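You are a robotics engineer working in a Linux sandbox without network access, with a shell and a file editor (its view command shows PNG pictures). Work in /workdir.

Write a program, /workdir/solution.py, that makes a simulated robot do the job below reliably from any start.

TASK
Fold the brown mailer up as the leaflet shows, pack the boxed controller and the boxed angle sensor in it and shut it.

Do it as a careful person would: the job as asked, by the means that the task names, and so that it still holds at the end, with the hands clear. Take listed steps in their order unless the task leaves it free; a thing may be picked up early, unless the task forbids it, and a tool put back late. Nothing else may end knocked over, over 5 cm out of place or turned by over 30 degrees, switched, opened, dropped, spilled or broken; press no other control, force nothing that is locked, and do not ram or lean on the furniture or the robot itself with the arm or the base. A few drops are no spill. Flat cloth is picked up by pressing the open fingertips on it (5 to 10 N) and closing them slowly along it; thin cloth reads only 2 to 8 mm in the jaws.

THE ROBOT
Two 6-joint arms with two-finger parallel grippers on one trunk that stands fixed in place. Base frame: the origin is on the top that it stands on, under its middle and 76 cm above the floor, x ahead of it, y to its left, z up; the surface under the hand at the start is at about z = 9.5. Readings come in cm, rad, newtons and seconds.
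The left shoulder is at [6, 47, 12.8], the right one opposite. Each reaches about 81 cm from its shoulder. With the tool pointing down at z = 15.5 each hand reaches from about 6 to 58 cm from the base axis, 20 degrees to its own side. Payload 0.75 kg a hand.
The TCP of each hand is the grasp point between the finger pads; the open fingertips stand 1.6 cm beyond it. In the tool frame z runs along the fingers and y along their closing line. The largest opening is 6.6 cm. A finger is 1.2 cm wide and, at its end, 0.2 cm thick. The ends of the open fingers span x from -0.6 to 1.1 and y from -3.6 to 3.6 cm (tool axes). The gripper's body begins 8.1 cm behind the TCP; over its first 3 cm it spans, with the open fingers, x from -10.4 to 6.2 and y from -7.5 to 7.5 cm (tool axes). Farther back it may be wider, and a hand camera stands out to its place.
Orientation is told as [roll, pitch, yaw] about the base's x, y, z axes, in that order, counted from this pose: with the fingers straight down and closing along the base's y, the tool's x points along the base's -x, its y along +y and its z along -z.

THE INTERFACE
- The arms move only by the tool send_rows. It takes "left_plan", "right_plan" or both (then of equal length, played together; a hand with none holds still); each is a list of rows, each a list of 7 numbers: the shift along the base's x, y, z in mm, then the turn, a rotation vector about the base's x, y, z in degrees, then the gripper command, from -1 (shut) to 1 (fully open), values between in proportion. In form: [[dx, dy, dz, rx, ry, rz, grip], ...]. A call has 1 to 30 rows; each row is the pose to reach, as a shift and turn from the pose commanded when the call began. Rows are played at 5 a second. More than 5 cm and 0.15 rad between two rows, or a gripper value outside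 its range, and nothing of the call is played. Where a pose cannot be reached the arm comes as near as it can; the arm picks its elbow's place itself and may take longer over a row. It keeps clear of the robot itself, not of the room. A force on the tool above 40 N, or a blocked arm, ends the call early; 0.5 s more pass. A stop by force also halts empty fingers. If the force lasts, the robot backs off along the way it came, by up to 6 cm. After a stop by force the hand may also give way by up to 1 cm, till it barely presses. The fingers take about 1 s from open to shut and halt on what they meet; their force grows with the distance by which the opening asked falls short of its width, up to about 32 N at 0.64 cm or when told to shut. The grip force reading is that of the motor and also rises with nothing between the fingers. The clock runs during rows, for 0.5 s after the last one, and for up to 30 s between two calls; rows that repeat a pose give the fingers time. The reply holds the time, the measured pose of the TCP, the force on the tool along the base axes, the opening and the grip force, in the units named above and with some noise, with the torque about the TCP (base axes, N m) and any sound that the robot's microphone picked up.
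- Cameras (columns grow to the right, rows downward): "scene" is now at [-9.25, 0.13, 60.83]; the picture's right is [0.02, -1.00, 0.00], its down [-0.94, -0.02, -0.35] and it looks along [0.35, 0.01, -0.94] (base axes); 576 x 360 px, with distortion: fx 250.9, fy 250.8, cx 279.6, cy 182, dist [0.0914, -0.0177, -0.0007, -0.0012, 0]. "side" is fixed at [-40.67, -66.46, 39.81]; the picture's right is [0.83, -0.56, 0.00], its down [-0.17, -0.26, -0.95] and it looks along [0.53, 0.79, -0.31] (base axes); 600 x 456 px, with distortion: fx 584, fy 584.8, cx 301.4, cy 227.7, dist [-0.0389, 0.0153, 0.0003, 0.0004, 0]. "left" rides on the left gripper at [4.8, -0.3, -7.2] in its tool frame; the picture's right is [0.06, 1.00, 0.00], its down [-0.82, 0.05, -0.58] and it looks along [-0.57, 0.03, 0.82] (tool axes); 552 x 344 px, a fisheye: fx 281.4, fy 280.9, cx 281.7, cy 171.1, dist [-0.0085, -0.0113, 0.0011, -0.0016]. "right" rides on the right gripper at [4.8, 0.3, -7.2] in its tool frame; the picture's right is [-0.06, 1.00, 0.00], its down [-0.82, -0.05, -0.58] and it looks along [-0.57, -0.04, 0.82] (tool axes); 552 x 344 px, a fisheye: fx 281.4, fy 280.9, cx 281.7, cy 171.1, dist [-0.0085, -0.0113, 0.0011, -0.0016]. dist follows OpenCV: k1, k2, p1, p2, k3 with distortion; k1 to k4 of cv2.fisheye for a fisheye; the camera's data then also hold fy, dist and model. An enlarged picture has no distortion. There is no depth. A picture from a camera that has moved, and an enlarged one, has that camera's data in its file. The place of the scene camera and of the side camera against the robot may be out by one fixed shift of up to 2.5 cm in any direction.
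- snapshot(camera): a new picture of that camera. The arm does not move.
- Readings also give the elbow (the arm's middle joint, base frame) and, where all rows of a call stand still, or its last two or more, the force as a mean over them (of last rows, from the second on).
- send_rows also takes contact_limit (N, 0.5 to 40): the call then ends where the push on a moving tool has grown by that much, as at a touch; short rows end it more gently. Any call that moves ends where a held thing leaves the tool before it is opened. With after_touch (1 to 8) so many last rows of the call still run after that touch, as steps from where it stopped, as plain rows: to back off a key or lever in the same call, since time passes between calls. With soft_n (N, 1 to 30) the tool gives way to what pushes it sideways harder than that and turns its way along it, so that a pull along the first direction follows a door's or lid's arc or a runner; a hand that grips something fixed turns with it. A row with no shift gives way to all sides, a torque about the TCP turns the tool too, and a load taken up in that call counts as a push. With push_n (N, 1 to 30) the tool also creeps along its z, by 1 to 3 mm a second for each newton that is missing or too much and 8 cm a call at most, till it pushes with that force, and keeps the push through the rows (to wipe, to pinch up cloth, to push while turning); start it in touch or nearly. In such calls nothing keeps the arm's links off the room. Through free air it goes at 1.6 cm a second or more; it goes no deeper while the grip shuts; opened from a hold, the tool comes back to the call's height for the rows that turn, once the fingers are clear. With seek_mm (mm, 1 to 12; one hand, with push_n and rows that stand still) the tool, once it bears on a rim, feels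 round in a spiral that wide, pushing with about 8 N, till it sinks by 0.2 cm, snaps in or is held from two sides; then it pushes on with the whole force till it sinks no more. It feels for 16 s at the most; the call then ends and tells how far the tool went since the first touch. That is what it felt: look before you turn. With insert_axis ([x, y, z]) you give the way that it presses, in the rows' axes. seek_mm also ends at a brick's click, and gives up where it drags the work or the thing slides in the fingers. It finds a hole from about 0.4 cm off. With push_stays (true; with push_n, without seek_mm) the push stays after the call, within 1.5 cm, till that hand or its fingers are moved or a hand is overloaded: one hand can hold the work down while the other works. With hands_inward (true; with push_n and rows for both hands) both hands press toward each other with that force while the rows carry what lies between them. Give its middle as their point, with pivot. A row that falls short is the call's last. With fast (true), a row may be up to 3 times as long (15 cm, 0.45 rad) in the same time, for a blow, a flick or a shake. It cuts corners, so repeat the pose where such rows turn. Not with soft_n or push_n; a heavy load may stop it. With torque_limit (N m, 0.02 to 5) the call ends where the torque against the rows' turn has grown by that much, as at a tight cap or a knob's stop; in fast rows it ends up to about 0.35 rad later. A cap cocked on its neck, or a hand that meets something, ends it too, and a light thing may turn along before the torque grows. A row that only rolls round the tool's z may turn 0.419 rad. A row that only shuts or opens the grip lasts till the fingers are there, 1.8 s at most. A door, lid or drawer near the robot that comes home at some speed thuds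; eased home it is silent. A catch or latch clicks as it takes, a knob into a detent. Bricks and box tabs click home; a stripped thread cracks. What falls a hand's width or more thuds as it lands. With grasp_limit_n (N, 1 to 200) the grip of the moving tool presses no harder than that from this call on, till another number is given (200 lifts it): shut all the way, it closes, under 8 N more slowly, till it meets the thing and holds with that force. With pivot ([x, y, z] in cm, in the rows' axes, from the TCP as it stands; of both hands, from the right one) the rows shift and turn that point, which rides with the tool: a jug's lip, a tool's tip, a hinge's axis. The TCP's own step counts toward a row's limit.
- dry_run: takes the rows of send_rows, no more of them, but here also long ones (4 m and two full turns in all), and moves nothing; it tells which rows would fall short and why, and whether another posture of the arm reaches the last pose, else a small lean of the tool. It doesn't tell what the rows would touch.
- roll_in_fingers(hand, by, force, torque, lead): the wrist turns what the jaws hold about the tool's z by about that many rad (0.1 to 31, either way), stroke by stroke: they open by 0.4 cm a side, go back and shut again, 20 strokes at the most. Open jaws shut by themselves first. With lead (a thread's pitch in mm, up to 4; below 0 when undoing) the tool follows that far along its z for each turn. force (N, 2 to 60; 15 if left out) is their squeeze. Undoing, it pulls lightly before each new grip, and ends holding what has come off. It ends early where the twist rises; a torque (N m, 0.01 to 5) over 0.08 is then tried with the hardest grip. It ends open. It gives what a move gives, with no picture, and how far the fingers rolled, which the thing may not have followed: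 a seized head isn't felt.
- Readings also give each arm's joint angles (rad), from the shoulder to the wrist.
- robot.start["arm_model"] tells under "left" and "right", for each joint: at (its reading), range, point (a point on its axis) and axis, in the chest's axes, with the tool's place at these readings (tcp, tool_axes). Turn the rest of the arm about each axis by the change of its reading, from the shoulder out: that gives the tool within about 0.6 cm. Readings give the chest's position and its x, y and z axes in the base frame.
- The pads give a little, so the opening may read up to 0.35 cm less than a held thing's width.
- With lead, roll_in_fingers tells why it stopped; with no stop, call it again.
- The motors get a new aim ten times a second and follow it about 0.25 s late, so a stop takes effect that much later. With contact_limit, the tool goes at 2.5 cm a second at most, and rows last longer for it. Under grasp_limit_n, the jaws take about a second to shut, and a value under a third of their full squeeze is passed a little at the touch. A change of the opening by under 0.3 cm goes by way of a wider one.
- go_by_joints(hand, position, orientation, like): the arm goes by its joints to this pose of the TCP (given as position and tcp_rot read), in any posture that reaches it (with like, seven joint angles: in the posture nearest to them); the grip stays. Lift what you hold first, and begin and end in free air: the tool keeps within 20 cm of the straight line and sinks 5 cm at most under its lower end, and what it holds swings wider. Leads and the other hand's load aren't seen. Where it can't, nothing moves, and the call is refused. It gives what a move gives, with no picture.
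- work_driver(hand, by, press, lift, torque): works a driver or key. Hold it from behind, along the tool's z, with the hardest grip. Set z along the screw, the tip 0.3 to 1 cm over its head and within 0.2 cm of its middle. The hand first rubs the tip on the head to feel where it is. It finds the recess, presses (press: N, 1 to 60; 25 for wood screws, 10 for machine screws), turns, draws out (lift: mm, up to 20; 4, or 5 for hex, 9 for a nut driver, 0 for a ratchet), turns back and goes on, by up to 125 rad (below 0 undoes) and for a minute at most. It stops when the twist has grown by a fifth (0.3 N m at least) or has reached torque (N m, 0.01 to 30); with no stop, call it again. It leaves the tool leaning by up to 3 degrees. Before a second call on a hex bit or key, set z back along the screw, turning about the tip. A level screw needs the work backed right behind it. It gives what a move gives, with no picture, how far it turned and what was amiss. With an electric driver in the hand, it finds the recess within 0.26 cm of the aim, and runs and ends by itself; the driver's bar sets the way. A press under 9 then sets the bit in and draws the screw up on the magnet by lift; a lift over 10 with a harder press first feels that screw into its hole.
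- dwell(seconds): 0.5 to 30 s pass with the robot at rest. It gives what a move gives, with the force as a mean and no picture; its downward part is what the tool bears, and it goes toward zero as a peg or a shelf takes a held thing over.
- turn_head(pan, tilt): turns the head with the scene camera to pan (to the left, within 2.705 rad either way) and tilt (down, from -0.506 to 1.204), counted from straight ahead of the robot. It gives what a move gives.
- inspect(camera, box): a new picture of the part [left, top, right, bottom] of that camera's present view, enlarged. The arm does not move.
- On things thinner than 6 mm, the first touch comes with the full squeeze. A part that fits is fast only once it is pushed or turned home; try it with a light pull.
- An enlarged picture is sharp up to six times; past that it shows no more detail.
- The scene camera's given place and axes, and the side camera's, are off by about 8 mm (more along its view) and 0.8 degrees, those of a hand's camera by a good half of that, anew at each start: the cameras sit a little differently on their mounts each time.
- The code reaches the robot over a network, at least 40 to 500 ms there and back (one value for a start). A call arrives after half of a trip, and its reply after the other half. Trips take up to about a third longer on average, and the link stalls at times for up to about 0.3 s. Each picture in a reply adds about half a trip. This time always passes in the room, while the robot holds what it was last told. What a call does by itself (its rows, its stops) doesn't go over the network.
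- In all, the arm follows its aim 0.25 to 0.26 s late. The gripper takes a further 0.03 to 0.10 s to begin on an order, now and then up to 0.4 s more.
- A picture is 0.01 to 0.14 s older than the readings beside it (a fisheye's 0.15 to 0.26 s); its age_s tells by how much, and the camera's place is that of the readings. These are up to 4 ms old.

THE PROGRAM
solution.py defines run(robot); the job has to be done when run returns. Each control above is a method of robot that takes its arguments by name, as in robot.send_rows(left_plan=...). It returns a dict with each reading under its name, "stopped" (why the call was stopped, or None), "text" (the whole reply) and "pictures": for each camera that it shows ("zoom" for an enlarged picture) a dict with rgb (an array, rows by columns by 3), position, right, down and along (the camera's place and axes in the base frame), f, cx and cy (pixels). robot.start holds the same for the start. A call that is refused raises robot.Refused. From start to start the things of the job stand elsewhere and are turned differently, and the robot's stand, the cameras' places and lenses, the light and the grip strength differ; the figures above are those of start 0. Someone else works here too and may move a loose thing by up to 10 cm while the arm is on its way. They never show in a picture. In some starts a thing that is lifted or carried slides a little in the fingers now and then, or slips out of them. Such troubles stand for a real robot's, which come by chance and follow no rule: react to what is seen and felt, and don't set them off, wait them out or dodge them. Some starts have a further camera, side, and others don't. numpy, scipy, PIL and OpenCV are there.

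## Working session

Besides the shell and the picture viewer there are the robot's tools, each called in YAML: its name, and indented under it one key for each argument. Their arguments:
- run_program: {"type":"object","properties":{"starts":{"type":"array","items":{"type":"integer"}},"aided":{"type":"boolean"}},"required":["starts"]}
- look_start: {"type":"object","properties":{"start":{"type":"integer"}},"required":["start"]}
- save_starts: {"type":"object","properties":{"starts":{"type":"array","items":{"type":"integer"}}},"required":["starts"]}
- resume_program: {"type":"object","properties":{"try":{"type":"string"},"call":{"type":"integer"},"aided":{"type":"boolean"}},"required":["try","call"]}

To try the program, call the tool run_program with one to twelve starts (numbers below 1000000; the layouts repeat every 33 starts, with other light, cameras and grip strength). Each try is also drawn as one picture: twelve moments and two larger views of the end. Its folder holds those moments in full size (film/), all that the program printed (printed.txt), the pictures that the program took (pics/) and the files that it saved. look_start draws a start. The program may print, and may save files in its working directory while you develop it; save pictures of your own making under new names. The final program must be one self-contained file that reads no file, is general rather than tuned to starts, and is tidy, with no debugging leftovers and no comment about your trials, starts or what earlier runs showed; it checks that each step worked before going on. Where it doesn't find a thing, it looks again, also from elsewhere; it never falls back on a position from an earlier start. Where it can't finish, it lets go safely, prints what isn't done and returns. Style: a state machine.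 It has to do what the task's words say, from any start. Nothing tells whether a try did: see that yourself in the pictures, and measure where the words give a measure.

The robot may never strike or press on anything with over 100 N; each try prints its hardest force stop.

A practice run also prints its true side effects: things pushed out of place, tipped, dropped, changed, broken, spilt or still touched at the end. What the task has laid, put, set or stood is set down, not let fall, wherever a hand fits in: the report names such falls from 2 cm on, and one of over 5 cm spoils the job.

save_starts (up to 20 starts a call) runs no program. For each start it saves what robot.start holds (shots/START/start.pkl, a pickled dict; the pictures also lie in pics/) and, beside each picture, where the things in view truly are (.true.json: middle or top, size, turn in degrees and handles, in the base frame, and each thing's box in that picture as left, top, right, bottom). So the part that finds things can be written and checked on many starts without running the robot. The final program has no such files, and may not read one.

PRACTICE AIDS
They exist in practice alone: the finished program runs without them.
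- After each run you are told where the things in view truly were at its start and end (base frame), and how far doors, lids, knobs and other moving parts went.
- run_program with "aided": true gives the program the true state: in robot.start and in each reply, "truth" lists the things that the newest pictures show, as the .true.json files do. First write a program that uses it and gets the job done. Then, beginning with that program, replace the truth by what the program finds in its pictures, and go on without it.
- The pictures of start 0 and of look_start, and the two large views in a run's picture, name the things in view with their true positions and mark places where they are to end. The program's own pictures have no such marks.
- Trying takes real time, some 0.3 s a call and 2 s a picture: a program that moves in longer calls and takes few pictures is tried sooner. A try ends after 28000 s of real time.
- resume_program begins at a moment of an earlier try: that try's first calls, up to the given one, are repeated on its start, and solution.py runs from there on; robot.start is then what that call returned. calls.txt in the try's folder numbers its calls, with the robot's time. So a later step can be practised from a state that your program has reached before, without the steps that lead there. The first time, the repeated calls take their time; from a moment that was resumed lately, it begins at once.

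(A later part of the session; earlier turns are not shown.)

```bash
cd /workdir && wc -l src/*.py && cat src/e_job.py
```

```text
  144 src/a_geometry.py
  278 src/b_vision.py
  246 src/c_arms.py
   64 src/d_boxes.py
  120 src/d_eyes.py
  589 src/e_job.py
  155 src/f_pack.py
  137 src/g_shut.py
    5 src/z_run.py
 1738 total
# ---------------------------------------------------------------- the job

HIGH = 24.0
SHUT = -0.7
PARKED = {'left': Pose(vec(19, 31, HIGH), tool_axes(-Z, -Y), OPEN), 'right': Pose(vec(14, -17, 22), tool_axes(-Z, X), OPEN)}
HUB = vec(13, -15, 12)
SHELF = 24.5
PACKING = (13, 11.8, 20)
SHUTTING = (14, 14.5, 168)
LOOKOUT = Pose(vec(14, -3, 12), tool_axes(slant(90, 20), Y), OPEN)
FINGER_RIM = np.array([(x, y, -6.5) for x in (-2.3, 2.3) for y in (-5.9, 5.9)])
HAND_RIM = np.array([(-11.3, 2.3, -12), (-11.3, -2.3, -12), (5.8, 0, -9.7), (0, 7.5, -10), (0, -7.5, -10)])
BERTHS = {'controller': 1.2, 'angle sensor': -3.0}
CHECKPOINTS = {
    'wake': ('find the mailer', ()),
    'survey': ('find the mailer', ()),
    'bring_to_edge': ('fold the front wall', ('front wall',)),
    'turn_to_back': ('fold the back wall', ('back wall', 'front wall')),
    'turn_to_side': ('fold the side walls', ('{} outer wall', '{} inner wall', '{} front ear', '{} back ear', 'front wall')),
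    'turn_to_pack': ('pack both boxed parts', ()),
    'hold_tuck': ('fold the wings and the tuck flap', ('{} lid wing', 'tuck flap')),
    'lean_lid': ('shut the lid', ('lid', 'tuck flap')),
}
SURVEY = {'left': ((0, 0, -90), (-10, 35, 180), (-20, 35, 60), (0, 0, 0)), 'right': ((90, 10, 90), (100, 35, 0), (80, 35, 170))}


class Job:
    """The states of the job. Each is a method that does one step, checks it and gives the name of the next state."""

    def __init__(self, robot):
        self.robot = robot
        self.hands = Hands(robot)
        self.eyes = Eyes(robot, self.hands)
        self.mailer = None
        self.edge = None
        self.hold = None
        self.side = 'left'
        self.unpacked = list(PARCELS)
        self.load = None
        self.source = None
        self.checkpoint = 'wake'
        self.tries = collections.Counter()

    def step(self, state):
        """Runs a state. One that fails leads to a retreat, a fresh look and another try from the last checkpoint."""
        if state in CHECKPOINTS:
            self.checkpoint = state
        try:
            return getattr(self, state)()
        except (Failed, self.robot.Refused) as trouble:
            print(f'{state}: {trouble}')
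            SAY('FAILED', state, trouble)
            return 'recover' if self.may_try('recover', 5) else 'give_up'

    def may_try(self, what, limit):
        """Counts one more try of something at this stage of the job, and tells whether that is within the limit."""
        key = (what, self.checkpoint, self.side, len(self.unpacked))
        self.tries[key] += 1
        return self.tries[key] <= limit

    def look(self, loose=None, leeway=2.5, **how):
        """Finds the mailer anew; it must lie within `leeway` of where it was expected."""
        before, self.mailer = self.mailer, self.eyes.look(self.mailer, loose or {}, **how)
        if not self.lies_at((*before.origin[:2], before.yaw), leeway):
            raise Failed('the mailer is not where it should be')
        return self.mailer

    def lies_at(self, station, leeway=2.0):
        return np.linalg.norm(self.mailer.origin[:2] - station[:2]) < leeway and abs(wrap(self.mailer.yaw - station[2])) < 4 * leeway

    def expect(self, name, least):
        if self.mailer.fold[name] < least:
            raise Failed(f'the {name} stays at {self.mailer.fold[name]:.0f} degrees')

    def retreat(self, hand):
        """Frees a hand of the mailer, draws it back the way its fingers point and parks it."""
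        arm = self.hands[hand]
        if self.hold and self.hold[0] == hand:
            self.let_go()
        elif arm.aim.tip[2] < 20:
            pose = arm.pose.opened(arm.aim.opening)
            if 0.07 < arm.width < 1.2 or (arm.width > arm.aim.opening + 0.3 and not (hand == 'right' and self.load)):
                pose = pose.opened(min(OPEN, arm.width + 1.5))
            self.hands.move(speed=1.5, free=False, **{hand: [pose, self.within_reach(hand, pose.back(5))]})
        self.rise(hand)
        self.hands.reset(hand)
        self.park(hand)

    def recover(self):
        if self.load and not self.has_load():
            self.load = self.hands.holder = None
        for hand in sorted(HANDS, key=lambda hand: self.hands.holder == hand):
            self.retreat(hand)
        if self.checkpoint not in ('wake', 'survey'):
            self.look({name.format(self.side): 15 for name in CHECKPOINTS[self.checkpoint][1]}, np.inf)
        return self.checkpoint

    def give_up(self):
        tasks = [task for task, _ in CHECKPOINTS.values()]
        print('Not done:', ', '.join(dict.fromkeys(tasks[list(CHECKPOINTS).index(self.checkpoint):])))
        for hand in HANDS:
            with contextlib.suppress(Failed, self.robot.Refused):
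                self.retreat(hand)
        if self.load and self.has_load():
            with contextlib.suppress(Failed, self.robot.Refused):
                self.relay(self.source.back(9).opened(self.hands['right'].aim.opening))
                self.set_down(self.source)
        return 'done'

    def rise(self, hand):
        self.hands.move(speed=3.5, **{hand: self.above(hand, self.hands[hand].aim)})

    def above(self, hand, pose):
        """The pose lifted clear of the mailer, and straightened or drawn toward the shoulder if the arm needs that."""
        pose = pose.at_height(max(pose.tip[2], HIGH if hand == 'left' else 14))
        if hand == 'left':
            pose = pose.shifted(max(0, 17 - pose.tip[1], 17 - pose.back(12).tip[1]) * Y)
        for _ in range(40):
            joints = self.hands[hand].joints_for(pose)
            if np.linalg.norm(pose.back(21.6).tip - SHOULDER[hand]) > 58.5:
                pose = pose.shifted(0.5 * SIDES[hand] * -Y)
            elif joints is None or joints[4] > JOINT_HIGH[4] - 0.08:
                pose = pose.turned(turn(2 * unit(np.cross(Z, pose.axes[:, 2]))), pose.tip)
        return pose

    def within_reach(self, hand, pose):
        """The pose, leant about its tip toward the shoulder as far as the arm needs that."""
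        for _ in range(30):
            wrist = pose.back(21.6).tip - SHOULDER[hand]
            if np.linalg.norm(wrist) > 59.3:
                pose = pose.turned(turn(unit(np.cross(pose.axes[:, 2], wrist))), pose.tip)
        return pose

    def park(self, hand):
        self.approach(hand, PARKED[hand].opened(self.hands[hand].aim.opening) if hand == 'right' and self.load else PARKED[hand])

    def wake(self):
        for hand in HANDS:
            self.hands.reset(hand)
        self.hands.move(speed=3.5, **{hand: self.hands[hand].aim.shifted(-7 * X + Z) for hand in HANDS})
        self.hands.travel(**PARKED)
        self.hands.take(self.robot.turn_head(pan=0.15, tilt=1.2))
        return 'survey'

    def survey(self):
        """Finds the flat blank, and uses it as the target by which to calibrate the cameras and the arms."""
        eyes = self.eyes
        eyes.scene_fix = (np.zeros(3), np.zeros(3))
        wide = eyes.wide()
        blank = search(Mailer((9, 19), -90), wide, 15, 180)
        close = eyes.close(np.array([blank.at(u, v) for u, v in ((22, 6), (22, -6), (-22, 6), (-22, -6), (0, 28), (0, -13))]))
        placed, _, agree, share = eyes.place_camera(blank, close, blank.origin, [np.zeros(3)])
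        if share < 0.7 or agree < 150:
            raise Failed('the flat blank is not to be found')
        shots, shifts, middle = [], {hand: [] for hand in HANDS}, blank.at(0, 4) * [1, 1, 0]
        for hand in HANDS:
            for toward, tilt, bulk in SURVEY[hand]:
                self.hands.travel(**{hand: self.viewpoint(hand, middle, tool_axes(slant(toward, tilt), level(bulk)))})
                arm, given = self.hands[hand], eyes.snapshot(hand)
                shift = mount_shift(given, *forward(hand, arm.joints))
                shifts[hand] += [] if shift is None else [shift]
                pose = arm.pose
                guess = eyes.mounted(hand, given, arm.joints, arm.zero, eyes.mount[hand])
                seen, covariance, agree, share = eyes.place_camera(blank, guess, pose.tip, [a * pose.axes[:, 2] for a in (0, -6, 6)])
                if share > 0.7 and agree > 70:
                    weight = np.linalg.cholesky(np.linalg.inv(covariance + np.diag([0.06] * 3 + [0.25] * 3) ** 2)).T
                    shots.append((hand, arm.joints, given, seen, pose.tip, weight))
            self.park(hand)
        if min(sum(shot[0] == hand for shot in shots) for hand in HANDS) < 2:
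            raise Failed('the hands did not get a good view of the blank')
        self.mailer = eyes.solve(blank, (close, placed), shots, shifts)
        self.look(leeway=0.4)
        self.edge = table_edge(eyes.wide())
        return 'bring_to_edge'

    def viewpoint(self, hand, target, axes):
        """A pose within reach from which the hand's camera looks at the target, or as near to it as may be."""
        sight = axes @ unit(vec(-0.45, 0, 0.9))
        tip = target + 13 * sight / sight[2]
        tip[:2] = np.clip(tip[:2], (-8, 14), (22, 28)) if hand == 'left' else np.clip(tip[:2], (12, -5), (17, 14))
        pose = Pose(tip, axes, OPEN)
        while np.linalg.norm(pose.back(21.6).tip - SHOULDER[hand]) > 57:
            pose = pose.shifted(-Y)
        return pose

    # ---- holding the mailer

    def approach(self, hand, pose):
        """Goes over the mailer to a pose beside or above it."""
        self.rise(hand)
        route = self.hands.swing(hand, self.above(hand, pose))
        self.hands.move(speed=5, hold=1, fast=True, **{hand: [self.above(hand, step) for step in route]})

    def wall_pose(self, hand, mailer, name, along, bulk, lean=0, depth=3.0):
        """The pose that holds a standing wall from above, `along` its top from the middle."""
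        axes, _ = mailer.frames()[name]
        if name == 'front wall':
            tip, down, run = mailer.on(name, along, -HALF_DEPTH - WALL + depth), axes[:, 1], axes[:, 0]
        elif name == 'tuck flap':
            tip, down, run = mailer.on(name, along, TUCK_HINGE + TUCK - depth), -axes[:, 1], axes[:, 0]
        else:
            s = SIDES[name.split()[0]]
            tip, down, run = mailer.on(name, s * (SIDE_HINGE + WALL - depth), along, 0.28), -s * axes[:, 0], axes[:, 1]
        return Pose(tip, tool_axes(cos(lean) * down + sin(lean) * run, bulk * run), SHUT)

    def take_hold(self, hand, name, along, bulk, lean=0, depth=3.0):
        def pose():
            return self.wall_pose(hand, self.mailer, name, along, bulk, lean, depth)

        def over():
            return self.within_reach(hand, pose().back(5).opened(3.6))

        self.approach(hand, over())
        self.look()
        self.hands.move(**{hand: [over(), pose().opened(3.6)]})
        self.hands.move(hold=2, free=False, **{hand: pose()})
        self.note_hold(hand, name)

    def note_hold(self, hand, name):
        SHOW('hold', hand)
        if self.hands[hand].width < 0.07:
            raise Failed(f'the {hand} hand has not got the {name}')
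        axes, origin = self.mailer.frames()[name]
        pose = self.hands[hand].pose
        self.hands.holder = hand
        self.hold = (hand, name, Pose((pose.tip - origin) @ axes, axes.T @ pose.axes, SHUT))

    def holding(self, mailer):
        """Where the holding hand must be for the mailer to lie like this."""
        _, name, local = self.hold
        axes, origin = mailer.frames()[name]
        return Pose(origin + axes @ local.tip, axes @ local.axes, SHUT)

    def carry(self, path, speed=2.0):
        self.hands.move(speed=speed, free=False, **{self.hold[0]: [self.holding(mailer) for mailer in path]})
        self.mailer = path[-1]

    def slide(self, *stations, lift=0.15):
        """Slides the held mailer to the last station (x, y, yaw, fold of the front wall), by way of those still ahead."""
        def lying(station, lift):
            return self.mailer.placed(*station[:3], lift).folded({'front wall': station[3]})

        end = stations[-1][2]
        middle = (stations[0][2] + end) / 2
        path, here = [], vec(*self.mailer.origin[:2], middle + wrap(self.mailer.yaw - middle), self.mailer.fold['front wall'])
        for station in [station for station in stations if abs(station[2] - end) < abs(here[2] - end) + 15]:
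            station = np.r_[station, here[len(station):]]
            count = int(abs(station - here)[2:].max() / 5) + 1
            path += [lying(here + (station - here) * k / count, lift) for k in range(count + 1)]
            here = station
        self.carry(path + [lying(here, 0)])

    def bring(self, grip, *stations, lift=0.15):
        """Has the left hand put the mailer at the last station, unless it lies there already."""
        while self.hold or not self.lies_at(stations[-1]):
            if not self.may_try('bring', 8):
                raise Failed('the mailer does not go where it is led')
            if not self.hold:
                self.take_hold('left', *grip)
            self.slide(*stations, lift=lift)
            self.let_go()
            self.park('left')
            self.look({'front wall': 9, 'back wall': 4, 'lid': 4, 'tuck flap': 4})

    def let_go(self):
        hand = self.hold[0]
        arm = self.hands[hand]
        pose = arm.aim.shifted(max(0, arm.pose.tip[2] - arm.aim.tip[2]) * Z)
        self.hands.holder = self.hold = None
        clear = self.within_reach(hand, pose.opened(4.4).back(5.5))
        self.hands.move(free=False, **{hand: [pose, pose.opened(1.2), pose.opened(2), pose.opened(4.4), clear]})
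        self.rise(hand)

    def pressing(self, hand, pose, depth):
        """The aim at which the soft arm presses straight down at this pose, giving by that much."""
        return pose.shifted(depth * (0.45 * unit((SHOULDER[hand] - pose.tip) * [1, 1, 0]) - Z))

    def press(self, hand, pose, depth):
        """Comes down on card that lies on the table until the arm gives by about that much."""
        arm = self.hands[hand]
        self.hands.move(**{hand: pose.shifted(1.2 * Z)})
        for _ in range(4):
            self.hands.move(speed=0.5, free=False, hold=1, **{hand: pose.shifted(-depth * Z)})
            SHOW('press', hand)
            if arm.pose.tip[2] - arm.aim.tip[2] > 0.55 * depth:
                return
            pose = pose.shifted(-0.15 * Z)
        raise Failed(f'the {hand} hand felt nothing under it')

    # ---- front and back wall

    def front_grip(self):
        return -3.0 if self.mailer.yaw > -90 else 3.0

    def way_to_edge(self):
        return vec(self.edge, 20, CARD / 2) - self.mailer.at(self.front_grip(), -6.4)

    def bring_to_edge(self):
        """Drags the blank under a fingertip until its front wall juts over the table's edge."""
        way = self.way_to_edge()
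        if self.mailer.fold['front wall'] > 42:
            return 'crease_front'
< truncated lines 314-333 >
...kes the overhanging front wall and turns it upright."""
        u = self.front_grip()

        def grip():
            return self.wall_pose('left', self.mailer.folded({'front wall': 45}), 'front wall', u, 1)

        def beside(v):
            return Pose(self.mailer.at(u, v, 0.2), grip().axes, OPEN)

        self.approach('left', beside(-10.8))
        self.look()
        if abs(self.way_to_edge()[0]) > 1.8:
            return 'bring_to_edge'
        self.hands.move(left=[beside(-10.8).shifted(6 * Z), beside(-10.8)])
        self.hands.move(speed=1, free=False, hold=3, left=[beside(-7.1), grip().opened(0.8), grip()])
        self.mailer = self.mailer.folded({'front wall': 45})
        self.note_hold('left', 'front wall')
        flat = self.mailer.placed(*self.mailer.origin[:2], self.mailer.yaw, 0.6)
        self.carry([flat.folded({'front wall': angle}) for angle in range(45, 91, 5)])
        self.look({'front wall': 4}, held=True)
        self.note_hold('left', 'front wall')
        return 'crease_front'

    def crease_front(self):
        """Bends the front wall well past upright, since it springs back."""
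        if not self.hold:
            self.take_hold('left', 'front wall', 0, 1)
        self.slide((3, 19.5, 0), (3, 19.5, -90), (3, 19.5, -90, 141), (3, 19.5, -90, 100))
        return 'turn_to_back'

    def turn_to_back(self):
        self.bring(('front wall', 0, 1), (3, 19.5, -90), (3, 19.5, 30, 100), (min(9.5, self.edge + 22), 22.5, 90, 68))
        if self.mailer.fold['back wall'] > 76:
            return 'turn_to_side'
        return 'crease_front' if self.mailer.fold['front wall'] < 50 and self.may_try('crease', 1) else 'fold_back'

    def fold_back(self):
        """The right hand pins a side flap; the left one swings the lid over and presses the back wall's crease in."""
        def pin():
            return Pose(self.mailer.at(-16.5, 1.5, 0.2), tool_axes(slant(145, 38), level(55)), SHUT)

        def behind(angle, v, tilt):
            ahead = self.mailer.yaw - 90
            tip = self.mailer.folded({'back wall': angle}).on('back wall', -3, v, -0.5)
            return Pose(tip, tool_axes(slant(ahead, tilt), level(ahead)), SHUT)

        def at_lid(angle):
            return behind(angle, 24, np.interp(angle, (70, 140), (45, 10)))

        def at_wall(angle):
            return behind(angle, 10.2, np.interp(angle, (95, 140), (55, 10)))

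        first = self.mailer.fold['back wall'] - 11

        def outside():
            return behind(first, 28.5, 45) if first < 20 else at_lid(first - 8)

        self.approach('left', outside())
        self.approach('right', pin())
        self.look()
        self.press('right', pin(), 0.9)
        self.hands.move(speed=3.5, left=[outside().shifted(self.mailer.along(0, 1, 7)), outside()])
        self.hands.move(speed=1.8, free=False, hold=1, left=[at_lid(angle) for angle in np.r_[first:146:5]])
        self.mailer = self.mailer.folded({'back wall': 136, 'lid': 9})
        self.look({'back wall': 8, 'lid': 8, 'tuck flap': 6})
        self.hands.move(speed=1.2, free=False, left=[at_lid(144), behind(141, 19, 10), behind(140, 14, 10)]
                        + [at_wall(140)])
        self.hands.move(speed=0.3, free=False, left=[at_wall(angle) for angle in (148, 157)])
        SHOW('crease', 'left')
        depth = 0
        while self.hands['left'].pose.tip[2] > 2.4 and depth < 3 and self.hands['left'].force[2] < 32:
            depth += min(0.5, self.hands['left'].pose.tip[2] - 2.15)
            self.hands.move(speed=0.25, free=False, left=self.pressing('left', at_wall(157), depth))
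            SHOW('crease', 'left')
        self.hands.move(speed=1.5, free=False, left=[at_wall(angle) for angle in np.r_[156:84:-8]] + [at_wall(84).back(4)])
        self.hands.move(free=False, right=pin().back(4))
        self.park('right')
        self.hands.move(speed=3.5, left=self.hands['left'].aim.shifted(self.mailer.along(0, 2.5, 0)))
        self.rise('left')
        self.mailer = self.mailer.folded({'back wall': 91, 'lid': 0, 'tuck flap': 0, 'left back ear': -27, 'right back ear': -27})
        self.look({'back wall': 10, 'front wall': 12, 'lid': 5, 'tuck flap': 4, 'left back ear': 9, 'right back ear': 9})
        self.expect('back wall', 76)
        return 'turn_to_side'

    # ---- the side walls

    def turn_to_side(self):
        if self.side == 'left':
            self.bring(('front wall', 3, -1), (8.5, 18, 40, 82), (8.8, 15.2, -14, 78))
        else:
            self.bring(('left outer wall', -1, -1, 6), (9.5, 20.5, -10), (9, 21, 30), (11.5, 20, 70), (10.5, 15, 120), (10.8, 10.4, 153))
        return 'lock_side' if self.mailer.fold[f'{self.side} outer wall'] > 78 else 'hold_for_side'

    def hold_for_side(self):
        if self.side == 'left':
            self.take_hold('right', 'front wall', 6, 1, -8, 2.5)
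            self.slide((9, 16.9, -12, 82))
        else:
            self.take_hold('right', 'left outer wall', -2, -1)
            self.slide((10.5, 10.6, 152))
        self.hands.move(speed=0.5, free=False, right=self.pressing('right', self.hands['right'].aim, 1.1))
        SHOW('bear', 'right')
        self.look({'front wall': 5})
        return 'fold_ear'

    def come_to(self, pose):
        """Brings the left hand to a pose in free air: straight if it is at work nearby, else from above."""
        if self.hands['left'].aim.tip[2] > 20:
            self.approach('left', pose)
        self.hands.move(speed=3, left=pose)

    def ear_pose(self, wall, angle):
        """The shut hand with its fingertips on an ear's outer face; they climb, so that the ear does not dig in."""
        s, k = SIDES[self.side], 1 if wall == 'back' else -1
        tip = self.mailer.at(s * (EAR_HINGE + 3.1 * cos(angle) + 0.4 * sin(angle)), k * (HALF_DEPTH - 3.1 * sin(angle) + 0.4 * cos(angle)),
                             np.interp(angle, (20, 120), (0.9, 1.7)))
        swing = np.interp(angle, (50, 130), (0, 22 if wall == 'back' else -10))
        fingers = slant(heading(self.mailer.along(-s * cos(swing), sin(swing))), 54)
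        return Pose(tip, tool_axes(fingers, self.mailer.along(0, 0.2 * (wall == 'front'), 1)), SHUT)

    def fold_ear(self):
        """Pushes the next ear in, far enough for it to stay across the mailer's open end."""
        wall = next((wall for wall in ('front', 'back') if self.mailer.fold[f'{self.side} {wall} ear'] < 62), None)
        if not wall or not self.may_try('ear', 6):
            return 'raise_side' if self.mailer.fold[f'{self.side} outer wall'] < 25 else 'straighten_back'
        name, away = f'{self.side} {wall} ear', self.mailer.along(SIDES[self.side] * 4.5, 0, 2.5)
        rest = self.mailer.fold[name]
        start = self.ear_pose(wall, rest - 35).shifted(self.mailer.along(0, max(0, -rest / 40) * (1 if wall == 'back' else -1)))
        self.come_to(start.shifted(away))
        self.hands.move(speed=3, left=start)
        sweep = np.linspace(rest - 15, 168 if wall == 'back' else 163, 13)
        self.hands.move(speed=0.8, free=False, hold=1, left=[self.ear_pose(wall, angle) for angle in sweep])
        SHOW('ear', 'left')
        self.hands.move(speed=1.2, free=False, left=[self.ear_pose(wall, angle) for angle in np.r_[140:59:-20]]
                        + [self.ear_pose(wall, 60).shifted(away)])
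        self.mailer = self.mailer.folded({name: 82})
        self.look({name: 20, f'{wall} wall': 5}, hands=['left'])
        return 'fold_ear'

    def across(self, inner, outer):
        """The pose with its two fingertips at these points (u, w) of the side in hand, leaning away from the lid."""
        s = SIDES[self.side]
        tilt = np.degrees(np.arctan2(inner[1] - outer[1], outer[0] - inner[0]))
        v, lean = (-1.0, 11) if self.side == 'left' else (0.4, np.interp(tilt, (28, 45), (27, 8)))
        inner, outer = self.mailer.at(s * inner[0], v, inner[1]), self.mailer.at(s * outer[0], v, outer[1])
        fingers = self.mailer.along(-s * sin(tilt) * cos(lean), sin(lean), -cos(tilt) * cos(lean))
        return Pose((inner + outer) / 2, tool_axes(fingers, self.mailer.along(0, s)), np.linalg.norm(inner - outer))

    def raise_side(self):
        """Lifts the mailer a little to get a finger under the side flap, and swings that flap upright."""
        def scoop(u, w):
            return self.across((u - OPEN * cos(45), w + OPEN * sin(45)), (u, w))

        def arc(angle):
            return scoop(SIDE_HINGE + 11 * cos(angle) + 0.1 * sin(angle), 11 * sin(angle) - 0.1 * cos(angle))

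        down = self.hands['right'].aim
        if self.hands['left'].aim.tip[2] > 20:
            self.approach('left', scoop(23, 10))
        self.hands.move(speed=3.5, left=Pose(scoop(23, 10).tip, self.hands['left'].aim.axes, SHUT))
        self.hands.travel(left=scoop(23, 10))
        self.hands.move(speed=3.5, left=scoop(23, 0.9))
        tipped = down.turned(turn(self.mailer.along(0, -8)), self.mailer.at(-SIDE_HINGE, 0)).shifted(2.6 * Z)
        self.hands.move(speed=1, free=False, right=down.shifted(5 * Z) if self.side == 'left' else tipped)
        self.hands.move(speed=1.5, free=False, left=[scoop(19.3, 0.9), scoop(19.1, 2.2)])
        self.hands.move(speed=1, free=False, right=down)
        self.hands.move(speed=1.5, free=False, left=[arc(angle) for angle in np.r_[15:104:8]])
        SHOW('up')
        self.hands.move(speed=2, free=False, left=[arc(angle) for angle in np.r_[85:34:-10]] + [arc(35).back(5)])
        self.mailer = self.mailer.folded({f'{self.side} outer wall': 42})
        self.look({f'{self.side} outer wall': 20, 'back wall': 6}, hands=['left'])
        self.expect(f'{self.side} outer wall', 25)
        return 'straighten_back'

    def straighten_back(self):
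        """Nudges the lid forward by its wing, for a back wall that leans outward lifts its ear into the roll's way."""
        axes, v = self.across((0, 1), (1, 0)).axes, 7.6

        def at(u, v, w):
            return Pose(self.mailer.at(u, v, w), axes, SHUT)

        if self.side == 'left' and self.mailer.fold['back wall'] < 85:
            self.come_to(at(-17, 0, 13))
            self.hands.move(speed=3, left=[at(-16, 10.5, 13), at(-10.5, 10.5, 11)])
            for _ in range(5):
                self.hands.move(speed=0.8, free=False, left=[at(-10.5, v, 11), at(-10.5, 10.5, 11)])
                self.mailer = self.mailer.folded({'back wall': 85})
                angle = self.look({'back wall': 6, 'left outer wall': 9}).fold['back wall']
                if angle > 85.5:
                    break
                v -= (87.5 - angle) / 3.3
            self.hands.move(speed=3, left=[at(-16, 10.5, 13), at(-19, 2, 13)])
        return 'roll_side'

    def on_flap(self, outer, top, inner, reach=18.4):
        """The point (u, w) on the back of the inner wall, with the side's three creases at these angles."""
        side, s = self.side, SIDES[self.side]
        mailer = self.mailer.folded({f'{side} outer wall': outer, f'{side} wall top': top, f'{side} inner wall': inner})
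        local = (mailer.on(f'{side} inner wall', s * reach, 0, -0.2) - mailer.origin) @ mailer.axes
        return vec(s * local[0], local[2])

    def roll_side(self):
        """One finger rolls the flap over the ears and leads its edge down, while the other backs the outer wall."""
        def push(outer, top, inner, tilt, opening):
            point = self.on_flap(outer, max(top, curl), max(inner, curl))
            return self.across(point, point + opening * vec(cos(tilt), -sin(tilt)))

        def straddle(inner, reach, height):
            return self.across(self.on_flap(90, 90, inner, reach), (SIDE_HINGE + 0.15, height))

        side, fold = self.side, self.mailer.fold
        first = max(6, fold[f'{side} outer wall'] - 16)
        curl = max(0, (fold[f'{side} wall top'] + fold[f'{side} inner wall']) / 2 - 8)
        start = push(first, 0, 0, 45, 0.3)
        self.come_to(start.shifted(self.mailer.along(SIDES[side] * 5.5 * cos(first), 0, 4.5 * sin(first))))
        self.hands.move(left=start)
        self.hands.move(speed=1, free=False, left=[push(angle, 0, 0, 45, 0.3) for angle in np.linspace(first, 82, 6)[1:]])
        if side == 'left':
            upright = turn((fold['front wall'] - 91) * self.mailer.along(1, 0))
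            self.hands.move(speed=0.5, free=False, right=self.hands['right'].aim.turned(upright, self.mailer.at(0, -HALF_DEPTH, -1.1)))
        path = [push(92, 5, 5, 45, 1.5), push(92, 30, 6, 45, 3), push(92, 55, 7, 42, 4.5), push(92, 80, 8, 36, 5.6)]
        self.hands.move(speed=1, free=False, left=path + [straddle(max(10, curl), 18.4, 3.2)])
        if side == 'right':
            self.let_go()
            self.park('right')
        self.hands.move(speed=1, free=False, left=[straddle(max(25, curl), 19, 3), straddle(40, 19.6, 2.4), straddle(55, 20, 1.7)])
        self.mailer = self.mailer.folded({f'{side} {part}': 90 for part in ('outer wall', 'wall top', 'inner wall', 'front ear', 'back ear')})
        self.mailer = self.mailer.folded({'front wall': 87})
        return 'lock_side'

    def lock_side(self):
        """Squeezes the doubled wall, draws it down and presses on its top until its tab clicks into the floor."""
        def pinch(u, w):
            return self.across((u, w), (SIDE_HINGE + 0.15, w + 0.08 * (SIDE_HINGE + 0.15 - u)))

        arm = self.hands['left']
        if arm.aim.tip[2] > 20:
            self.come_to(pinch(5.2, 1.4).back(7))
        squeezed = pinch(7.7, 2.8).opened(0.55)
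        path = [pinch(*point) for point in ((5.2, 1.4), (5.8, 1.5), (6.3, 1.9), (6.8, 2.4), (7.3, 2.8))]
        self.hands.move(speed=1, free=False, hold=2, left=path + [squeezed])
        SHOW('squeezed', 'left')
        if not 0.6 < arm.width < 1.1:
            raise Failed(f'the {self.side} wall is not doubled')
        self.hands.move(speed=0.5, free=False, hold=1, left=self.pressing('left', squeezed, 1.5))
        SHOW('dragged', 'left')
        held = arm.pose
        top = held.opened(SHUT).at_height(CARD / 2 + WALL + 0.1).shifted(self.mailer.along(0, -0.6))
        over = top.shifted(1.5 * Z)
        self.hands.move(speed=1.5, free=False, left=[held.opened(0.55), held.opened(1.3), held.opened(3), over.opened(3)])
        self.hands.move(hold=2, left=over)
        for depth in (0.35, 0.6):
            self.hands.move(speed=0.5, free=False, hold=1, left=top.shifted(-depth * Z))
            SHOW('pressed', 'left')
        self.hands.move(free=False, left=[over, over.back(4)])
        if self.hold:
            self.let_go()
            self.park('right')
        self.rise('left')
        self.look({f'{self.side} outer wall': 10, 'front wall': 9, 'back wall': 9})
        self.expect(f'{self.side} outer wall', 78)
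        if 'click' not in self.hands.heard and self.may_try('lock', 2):
            return 'lock_side'
        self.hands.heard = ''
        if self.side == 'right':
            return 'turn_to_pack'
        self.side = 'right'
        return 'turn_to_side'
```

```bash
cd /workdir && cat src/a_geometry.py src/c_arms.py
```

```text
"""Folds a roll-end mailer, packs two boxed parts in it and shuts it.

Lengths are in cm and angles in degrees, except joint angles (rad). The mailer's own axes are u (across, to its
right), v (from the front wall to the lid) and w (up from its floor).
"""
import collections
import contextlib
import copy
import re

import cv2
import numpy as np
from scipy.optimize import least_squares
from scipy.spatial.transform import Rotation

# ---------------------------------------------------------------- vectors and turns


def vec(*values):
    return np.array(values, float)


def unit(v):
    return v / np.maximum(np.linalg.norm(v, axis=-1, keepdims=True), 1e-9)


def sin(degrees):
    return np.sin(np.radians(degrees))


def cos(degrees):
    return np.cos(np.radians(degrees))


def wrap(degrees):
    return (degrees + 180) % 360 - 180


def heading(v):
    return float(np.degrees(np.arctan2(v[1], v[0])))


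def level(degrees):
    return vec(cos(degrees), sin(degrees), 0)


def turn(rotation_vector):
    return cv2.Rodrigues(np.radians(np.asarray(rotation_vector, float)))[0]


def turn_vector(matrix):
    return np.degrees(Rotation.from_matrix(matrix).as_rotvec())


X, Y, Z = np.eye(3)

# ---------------------------------------------------------------- the mailer

CARD = 0.2
HALF_DEPTH = 4.85
WALL = 6.25
EAR_HINGE = 7.92
SIDE_HINGE = 8.2
LID_HINGE = 11.1
TUCK_HINGE = 20.55
TUCK = 5.6
WING_HINGE = 7.24
SIDES = {'left': -1, 'right': 1}


def make_panels():
    """name: (parent, a point on the hinge, the hinge's axis, the outline on the flat blank)."""
    def mirrored(half):
        return half + [(-u, v) for u, v in reversed(half)]

    panels = {
        'floor': (None, (0, 0), (1, 0), mirrored([(8.2, -4.85), (8.2, 4.85)])),
        'front wall': ('floor', (0, -4.85), (-1, 0), mirrored([(7.92, -11.1), (7.92, -4.85)])),
        'back wall': ('floor', (0, 4.85), (1, 0), mirrored([(7.92, 4.85), (7.92, 11.1)])),
        'lid': ('back wall', (0, 11.1), (1, 0), mirrored([(7.24, 11.1), (7.24, 20.55)])),
        'tuck flap': ('lid', (0, 20.55), (1, 0),
                      mirrored([(6.75, 20.55), (6.75, 24.3), (6.4, 25.3), (5.6, 25.95), (4.7, 26.15)])),
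    }
    ear = [(7.92, 5.15), (12.0, 5.15), (12.35, 5.5), (12.35, 9.45), (9.9, 10.75), (7.92, 10.9)]
    wing = [(7.24, 11.3), (8.3, 11.45), (9.4, 11.9), (10.6, 12.8), (11.6, 13.9), (12.55, 15.3), (12.55, 18.1),
            (7.24, 19.9)]
    for side, s in SIDES.items():
        for part, parent, hinge, outline in (
                ('front ear', 'front wall', 7.92, [(u, -v) for u, v in ear]),
                ('back ear', 'back wall', 7.92, ear),
                ('outer wall', 'floor', 8.2, [(8.2, -4.85), (8.8, -5), (14.45, -5), (14.45, 5), (8.8, 5), (8.2, 4.85)]),
                ('wall top', side + ' outer wall', 14.45, [(14.45, -4.63), (15.02, -4.63), (15.02, 4.63), (14.45, 4.63)]),
                ('inner wall', side + ' wall top', 15.02, [(15.02, -4.63), (21.05, -4.33), (21.05, 4.33), (15.02, 4.63)]),
                ('lid wing', 'lid', 7.24, wing)):
            panels[f'{side} {part}'] = (parent, (s * hinge, 0), (0, -s), [(s * u, v) for u, v in outline])
    return panels


PANELS = make_panels()
NAMES = list(PANELS)


class Mailer:
    """Where the middle of the mailer's floor is, how the floor is turned and how far each crease is folded."""

    def __init__(self, origin, yaw):
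        self.origin = vec(origin[0], origin[1], CARD / 2)
        self.axes = turn(yaw * Z)
        self.fold = dict.fromkeys(NAMES[1:], 0.0)

    @property
    def yaw(self):
        return heading(self.axes[:, 0])

    def at(self, u, v, w=0.0):
        return self.origin + self.axes @ vec(u, v, w)

    def along(self, u, v, w=0.0):
        return self.axes @ vec(u, v, w)

    def frames(self):
        """For each panel, the turn and the shift that take points of the flat blank to where they now are."""
        frames = {'floor': (self.axes, self.origin)}
        for name, (parent, pivot, axis, _) in PANELS.items():
            if parent:
                bend, pivot = turn(self.fold[name] * vec(*axis, 0)), vec(*pivot, 0)
                axes, origin = frames[parent]
                frames[name] = (axes @ bend, origin + axes @ (pivot - bend @ pivot))
        return frames

    def on(self, name, u, v, w=0.0):
        axes, origin = self.frames()[name]
        return origin + axes @ vec(u, v, w)

    def folded(self, fold):
        other = copy.deepcopy(self)
        other.fold.update(fold)
        return other

    def placed(self, x, y, yaw, lift=0.0):
        other = Mailer((x, y), yaw).folded(self.fold)
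        other.origin[2] += lift
        return other

# ---------------------------------------------------------------- the arms

HANDS = ('left', 'right')
SHOULDER = {'left': vec(6, 47, 12.8), 'right': vec(6, -47, 12.8)}
JOINT_LOW = vec(-3.0, -1.78, 0.07, -3.0, -1.78, -3.0)
JOINT_HIGH = vec(3.0, 1.19, 3.05, 3.0, 2.15, 3.0)
TOOL_ON_WRIST = np.array([[0, 0, 1.0], [0, 1, 0], [-1, 0, 0]])
TOOL_DOWN = np.diag([-1.0, 1, -1])
FINGERTIP = vec(0.4, 0, 1.62)
OPEN = 6.6


class Failed(Exception):
    """A step did not work."""


class Pose:
    """The point between the fingertips, the tool's axes and the opening of the jaws (below 0: squeezing)."""

    def __init__(self, tip, axes, opening):
        self.tip, self.axes, self.opening = tip, axes, opening

    @property
    def tcp(self):
        return self.tip - self.axes @ FINGERTIP

    def shifted(self, shift):
        return Pose(self.tip + shift, self.axes, self.opening)

    def opened(self, opening):
        return Pose(self.tip, self.axes, opening)

    def back(self, distance):
        return self.shifted(-distance * self.axes[:, 2])

    def at_height(self, z):
        return self.shifted((z - self.tip[2]) * Z)

    def turned(self, rotation, about):
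        return Pose(about + rotation @ (self.tip - about), rotation @ self.axes, self.opening)

    def toward(self, other, t):
        return Pose(self.tip + t * (other.tip - self.tip), turn(t * turn_vector(other.axes @ self.axes.T)) @ self.axes,
                    self.opening + t * (other.opening - self.opening))


def tool_axes(fingers, bulk):
    """The fingers point one way, and the bulky side of the hand, toward which its camera looks, about another."""
    fingers = unit(fingers)
    back = unit((bulk @ fingers) * fingers - bulk)
    return np.stack([back, np.cross(fingers, back), fingers], 1)


def slant(toward, tilt):
    """The direction that points down, tilted toward a heading."""
    return sin(tilt) * level(toward) - cos(tilt) * Z


def about(axis, radians):
    return cv2.Rodrigues(axis * radians)[0]


def forward(hand, q):
    """The TCP and the tool's axes at these joint angles."""
    s = SIDES[hand]
    axes = about(Z, s * q[0]) @ about(Y, q[1])
    elbow = SHOULDER[hand] + axes @ vec(6, 0, 30)
    axes = axes @ about(Y, q[2] - np.pi / 2)
    wrist = elbow + 30 * axes[:, 0]
    axes = axes @ about(X, s * q[3]) @ about(Y, q[4]) @ about(X, s * q[5])
    return wrist + 20 * axes[:, 0], axes @ TOOL_ON_WRIST


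def inverse(hand, tcp, axes, near=None):
    """Joint angles for a pose: the posture nearest to `near`, else the one with the wrist bent down."""
    s = SIDES[hand]
    span = tcp - 20 * axes[:, 2] - SHOULDER[hand]
    azimuth, distance, upper = np.arctan2(span[1], span[0]), np.linalg.norm(span), np.hypot(6, 30)
    if not 3 < distance < upper + 30:
        return None
    rise = np.arcsin(span[2] / distance) + np.arccos((upper ** 2 + distance ** 2 - 900) / (2 * upper * distance))
    shoulder = np.arctan2(30, 6) - rise
    elbow = np.pi - np.arccos((upper ** 2 + 900 - distance ** 2) / (60 * upper)) + np.arctan2(6, 30)
    rest = (about(Z, azimuth) @ about(Y, shoulder + elbow - np.pi / 2)).T @ axes @ TOOL_ON_WRIST.T
    twist, bend, roll = np.arctan2(rest[1, 0], -rest[2, 0]), np.arccos(np.clip(rest[0, 0], -1, 1)), np.arctan2(*rest[0, 1:])
    q = vec(s * azimuth, shoulder, elbow, s * twist, bend, s * roll)
    flipped = (q * [1, 1, 1, 1, -1, 1] + np.pi * vec(1, 1, 1, 2, 1, 2)) % (2 * np.pi) - np.pi
    return flipped if near is not None and abs(flipped - near).sum() < abs(q - near).sum() else q


class Arm:
    """One arm: what it was told, where it truly is, and how to lead it so that sag and friction cancel."""

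    def __init__(self, hand, reply):
        self.hand = hand
        self.zero = np.zeros(6)
        self.drift = np.zeros(6)
        self.read(reply)
        self.anchor(forward(hand, self.joints), OPEN)

    def read(self, reply):
        def get(name):
            return np.array(reply[f'{self.hand}_{name}'], float)

        rough = np.delete(get('joint angles'), 2)
        fine = inverse(self.hand, get('position'), Rotation.from_euler('xyz', get('tcp_rot')).as_matrix() @ TOOL_DOWN, rough)
        self.joints = rough if fine is None or abs(fine - rough).max() > 0.05 else fine
        self.width, self.force = float(get('grip_width')), get('ft_force')

    def pose_at(self, joints, opening):
        tcp, axes = forward(self.hand, joints + self.zero)
        return Pose(tcp + axes @ FINGERTIP, axes, opening)

    @property
    def pose(self):
        return self.pose_at(self.joints, self.width)

    def calibrate(self, zero):
        self.zero = zero
        self.aim = self.pose_at(self.aim_joints, self.aim.opening)

    def joints_for(self, pose, near=None):
        """The joint readings at which the hand truly has this pose, or None where it is out of reach."""
        q = inverse(self.hand, pose.tcp, pose.axes, near)
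        if q is None:
            return None
        within = np.clip(q - self.zero, JOINT_LOW, JOINT_HIGH)
        return within if abs(q - self.zero - within).max() < 0.04 else None

    def slack(self, q):
        """How far each joint sags from its command, and how far friction lets it stay off that."""
        tcp, axes = forward(self.hand, q)
        radius = np.linalg.norm((tcp - 10 * axes[:, 2] - SHOULDER[self.hand])[:2])
        return vec(0, 0.5 * radius, 4.5, -1.5, 3, 0) / 1000, vec(3, 5 + 0.27 * radius, 8.5, 2.5, 4, 3) / 1000

    def anchor(self, command, opening):
        self.command, self.aim_joints = command, self.joints
        self.aim = self.pose_at(self.joints, opening)
        told = inverse(self.hand, *command, self.joints)
        sag, friction = self.slack(self.joints)
        self.way = np.zeros(6) if told is None else np.clip((sag + told - self.joints) / friction, -1, 1)

    def lead(self, pose):
        """Takes a pose as the next aim and gives the TCP and axes to command for it."""
        q = self.joints_for(pose, self.aim_joints)
        if q is None or abs(q - self.aim_joints).max() > 1.2:
            raise Failed(f'the {self.hand} hand cannot reach {np.round(pose.tip, 1)}')
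        self.way = np.clip(self.way + (q - self.aim_joints) / 0.002, -1, 1)
        self.aim, self.aim_joints = pose, q
        sag, friction = self.slack(q)
        self.command = forward(self.hand, q - sag - self.drift + friction * self.way)
        return self.command


class Hands:
    """Moves both arms along true poses."""

    def __init__(self, robot):
        self.robot = robot
        self.arms = {hand: Arm(hand, robot.start) for hand in HANDS}
        self.heard = ''
        self.holder = None

    def __getitem__(self, hand):
        return self.arms[hand]

    def take(self, reply):
        for arm in self.arms.values():
            arm.read(reply)
        self.heard += reply['text']

    def reset(self, hand):
        """Makes the commanded pose known again; the hand must be in free air."""
        arm = self.arms[hand]
        tcp, axes = forward(hand, arm.joints)
        self.take(self.robot.go_by_joints(hand=hand, position=tcp.tolist(), like=np.insert(arm.joints, 2, 0).tolist(),
                                          orientation=Rotation.from_matrix(axes @ TOOL_DOWN).as_euler('xyz').tolist()))
        arm.anchor((tcp, axes), arm.aim.opening)

    def move(self, speed=2.5, hold=0, free=True, fast=False, **paths):
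        """Leads each named hand through its pose or poses, at most `speed` cm a row; `free` if nothing is touched."""
        paths = {hand: path if isinstance(path, list) else [path] for hand, path in paths.items()}
        rows = {hand: [self.arms[hand].aim] for hand in paths}
        for i in range(max(map(len, paths.values()))):
            legs = {hand: (rows[hand][-1], path[min(i, len(path) - 1)]) for hand, path in paths.items()}
            count = max(max(np.linalg.norm(b.tip - a.tip) / speed, abs(b.opening - a.opening) / 1.5, 0.5,
                            np.linalg.norm(turn_vector(b.axes @ a.axes.T)) / (12 if fast else 5.5)) for a, b in legs.values())
            count = int(np.ceil(count - 1e-6))
            for hand, (a, b) in legs.items():
                rows[hand] += [a.toward(b, (k + 1) / count) for k in range(count)]
        rows = {hand: poses[1:] + poses[-1:] * hold for hand, poses in rows.items()}
        for hand, poses in rows.items():
            trial = copy.deepcopy(self.arms[hand])
            for pose in poses:
                trial.lead(pose)
        first, count = 0, len(next(iter(rows.values())))
        aims = {hand: [arm.aim] * count for hand, arm in self.arms.items()}
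        for _ in range(25):
            played = self.play({hand: poses[first:first + 30] for hand, poses in rows.items()}, free, fast)
            first += played
            if first >= count:
                return
            if played < 30:
                rows = {**aims, **rows}
        raise Failed('the move was stopped again and again')

    def play(self, rows, free, fast):
        """Sends one call's rows and tells how many were played; card slipping past idle fingers only interrupts them."""
        plans, before = {}, {hand: self.arms[hand].joints for hand in rows}
        for hand, poses in rows.items():
            arm = self.arms[hand]
            origin, start_axes = arm.command
            plans[hand + '_plan'] = [
                [*(10 * (tcp - origin)).tolist(), *turn_vector(axes @ start_axes.T).tolist(),
                 float(np.clip(2 * pose.opening / OPEN - 1, -1, 1))] for pose in poses for tcp, axes in [arm.lead(pose)]]
        reply = self.robot.send_rows(**plans, fast=fast)
        self.take(reply)
        if any(float(gap) > 1 for gap in re.findall(r'short by ([\d.]+) cm', reply['text'])):
            raise Failed('an arm fell short of its aim')
        if not reply['stopped']:
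            for hand in rows if free else ():
                arm = self.arms[hand]
                arm.drift += 0.35 * (arm.joints - arm.aim_joints) * (abs(arm.joints - before[hand]) > 0.004)
            return 30
        for hand, arm in self.arms.items():
            arm.anchor(forward(hand, arm.joints), arm.aim.opening)
        slipped = re.search(r'row (\d+) \((\w+) hand\): the held thing left', reply['stopped'])
        if not slipped or slipped[2] == self.holder:
            raise Failed(f'the move was stopped: {reply["stopped"]}')
        return int(slipped[1]) - 1

    def swing(self, hand, goal):
        """The poses along which a hand gets to a goal by turning each joint evenly."""
        arm = self.arms[hand]
        end = arm.joints_for(goal)
        if end is None:
            raise Failed(f'the {hand} hand cannot reach {np.round(goal.tip, 1)}')
        fine = [arm.pose_at(arm.aim_joints + t * (end - arm.aim_joints), goal.opening) for t in np.linspace(0, 1, 41)]
        effort = np.cumsum([0] + [max(np.linalg.norm(b.tip - a.tip) / 4.6, np.linalg.norm(turn_vector(b.axes @ a.axes.T)) / 11)
                                  for a, b in zip(fine, fine[1:])])
        shares = np.interp(np.linspace(0, effort[-1], int(effort[-1]) + 2)[1:], effort, np.linspace(0, 1, 41))
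        return [arm.pose_at(arm.aim_joints + t * (end - arm.aim_joints), goal.opening) for t in shares[:-1]] + [goal]

    def travel(self, **goals):
        self.move(speed=5, hold=1, fast=True, **{hand: self.swing(hand, goal) for hand, goal in goals.items()})
```

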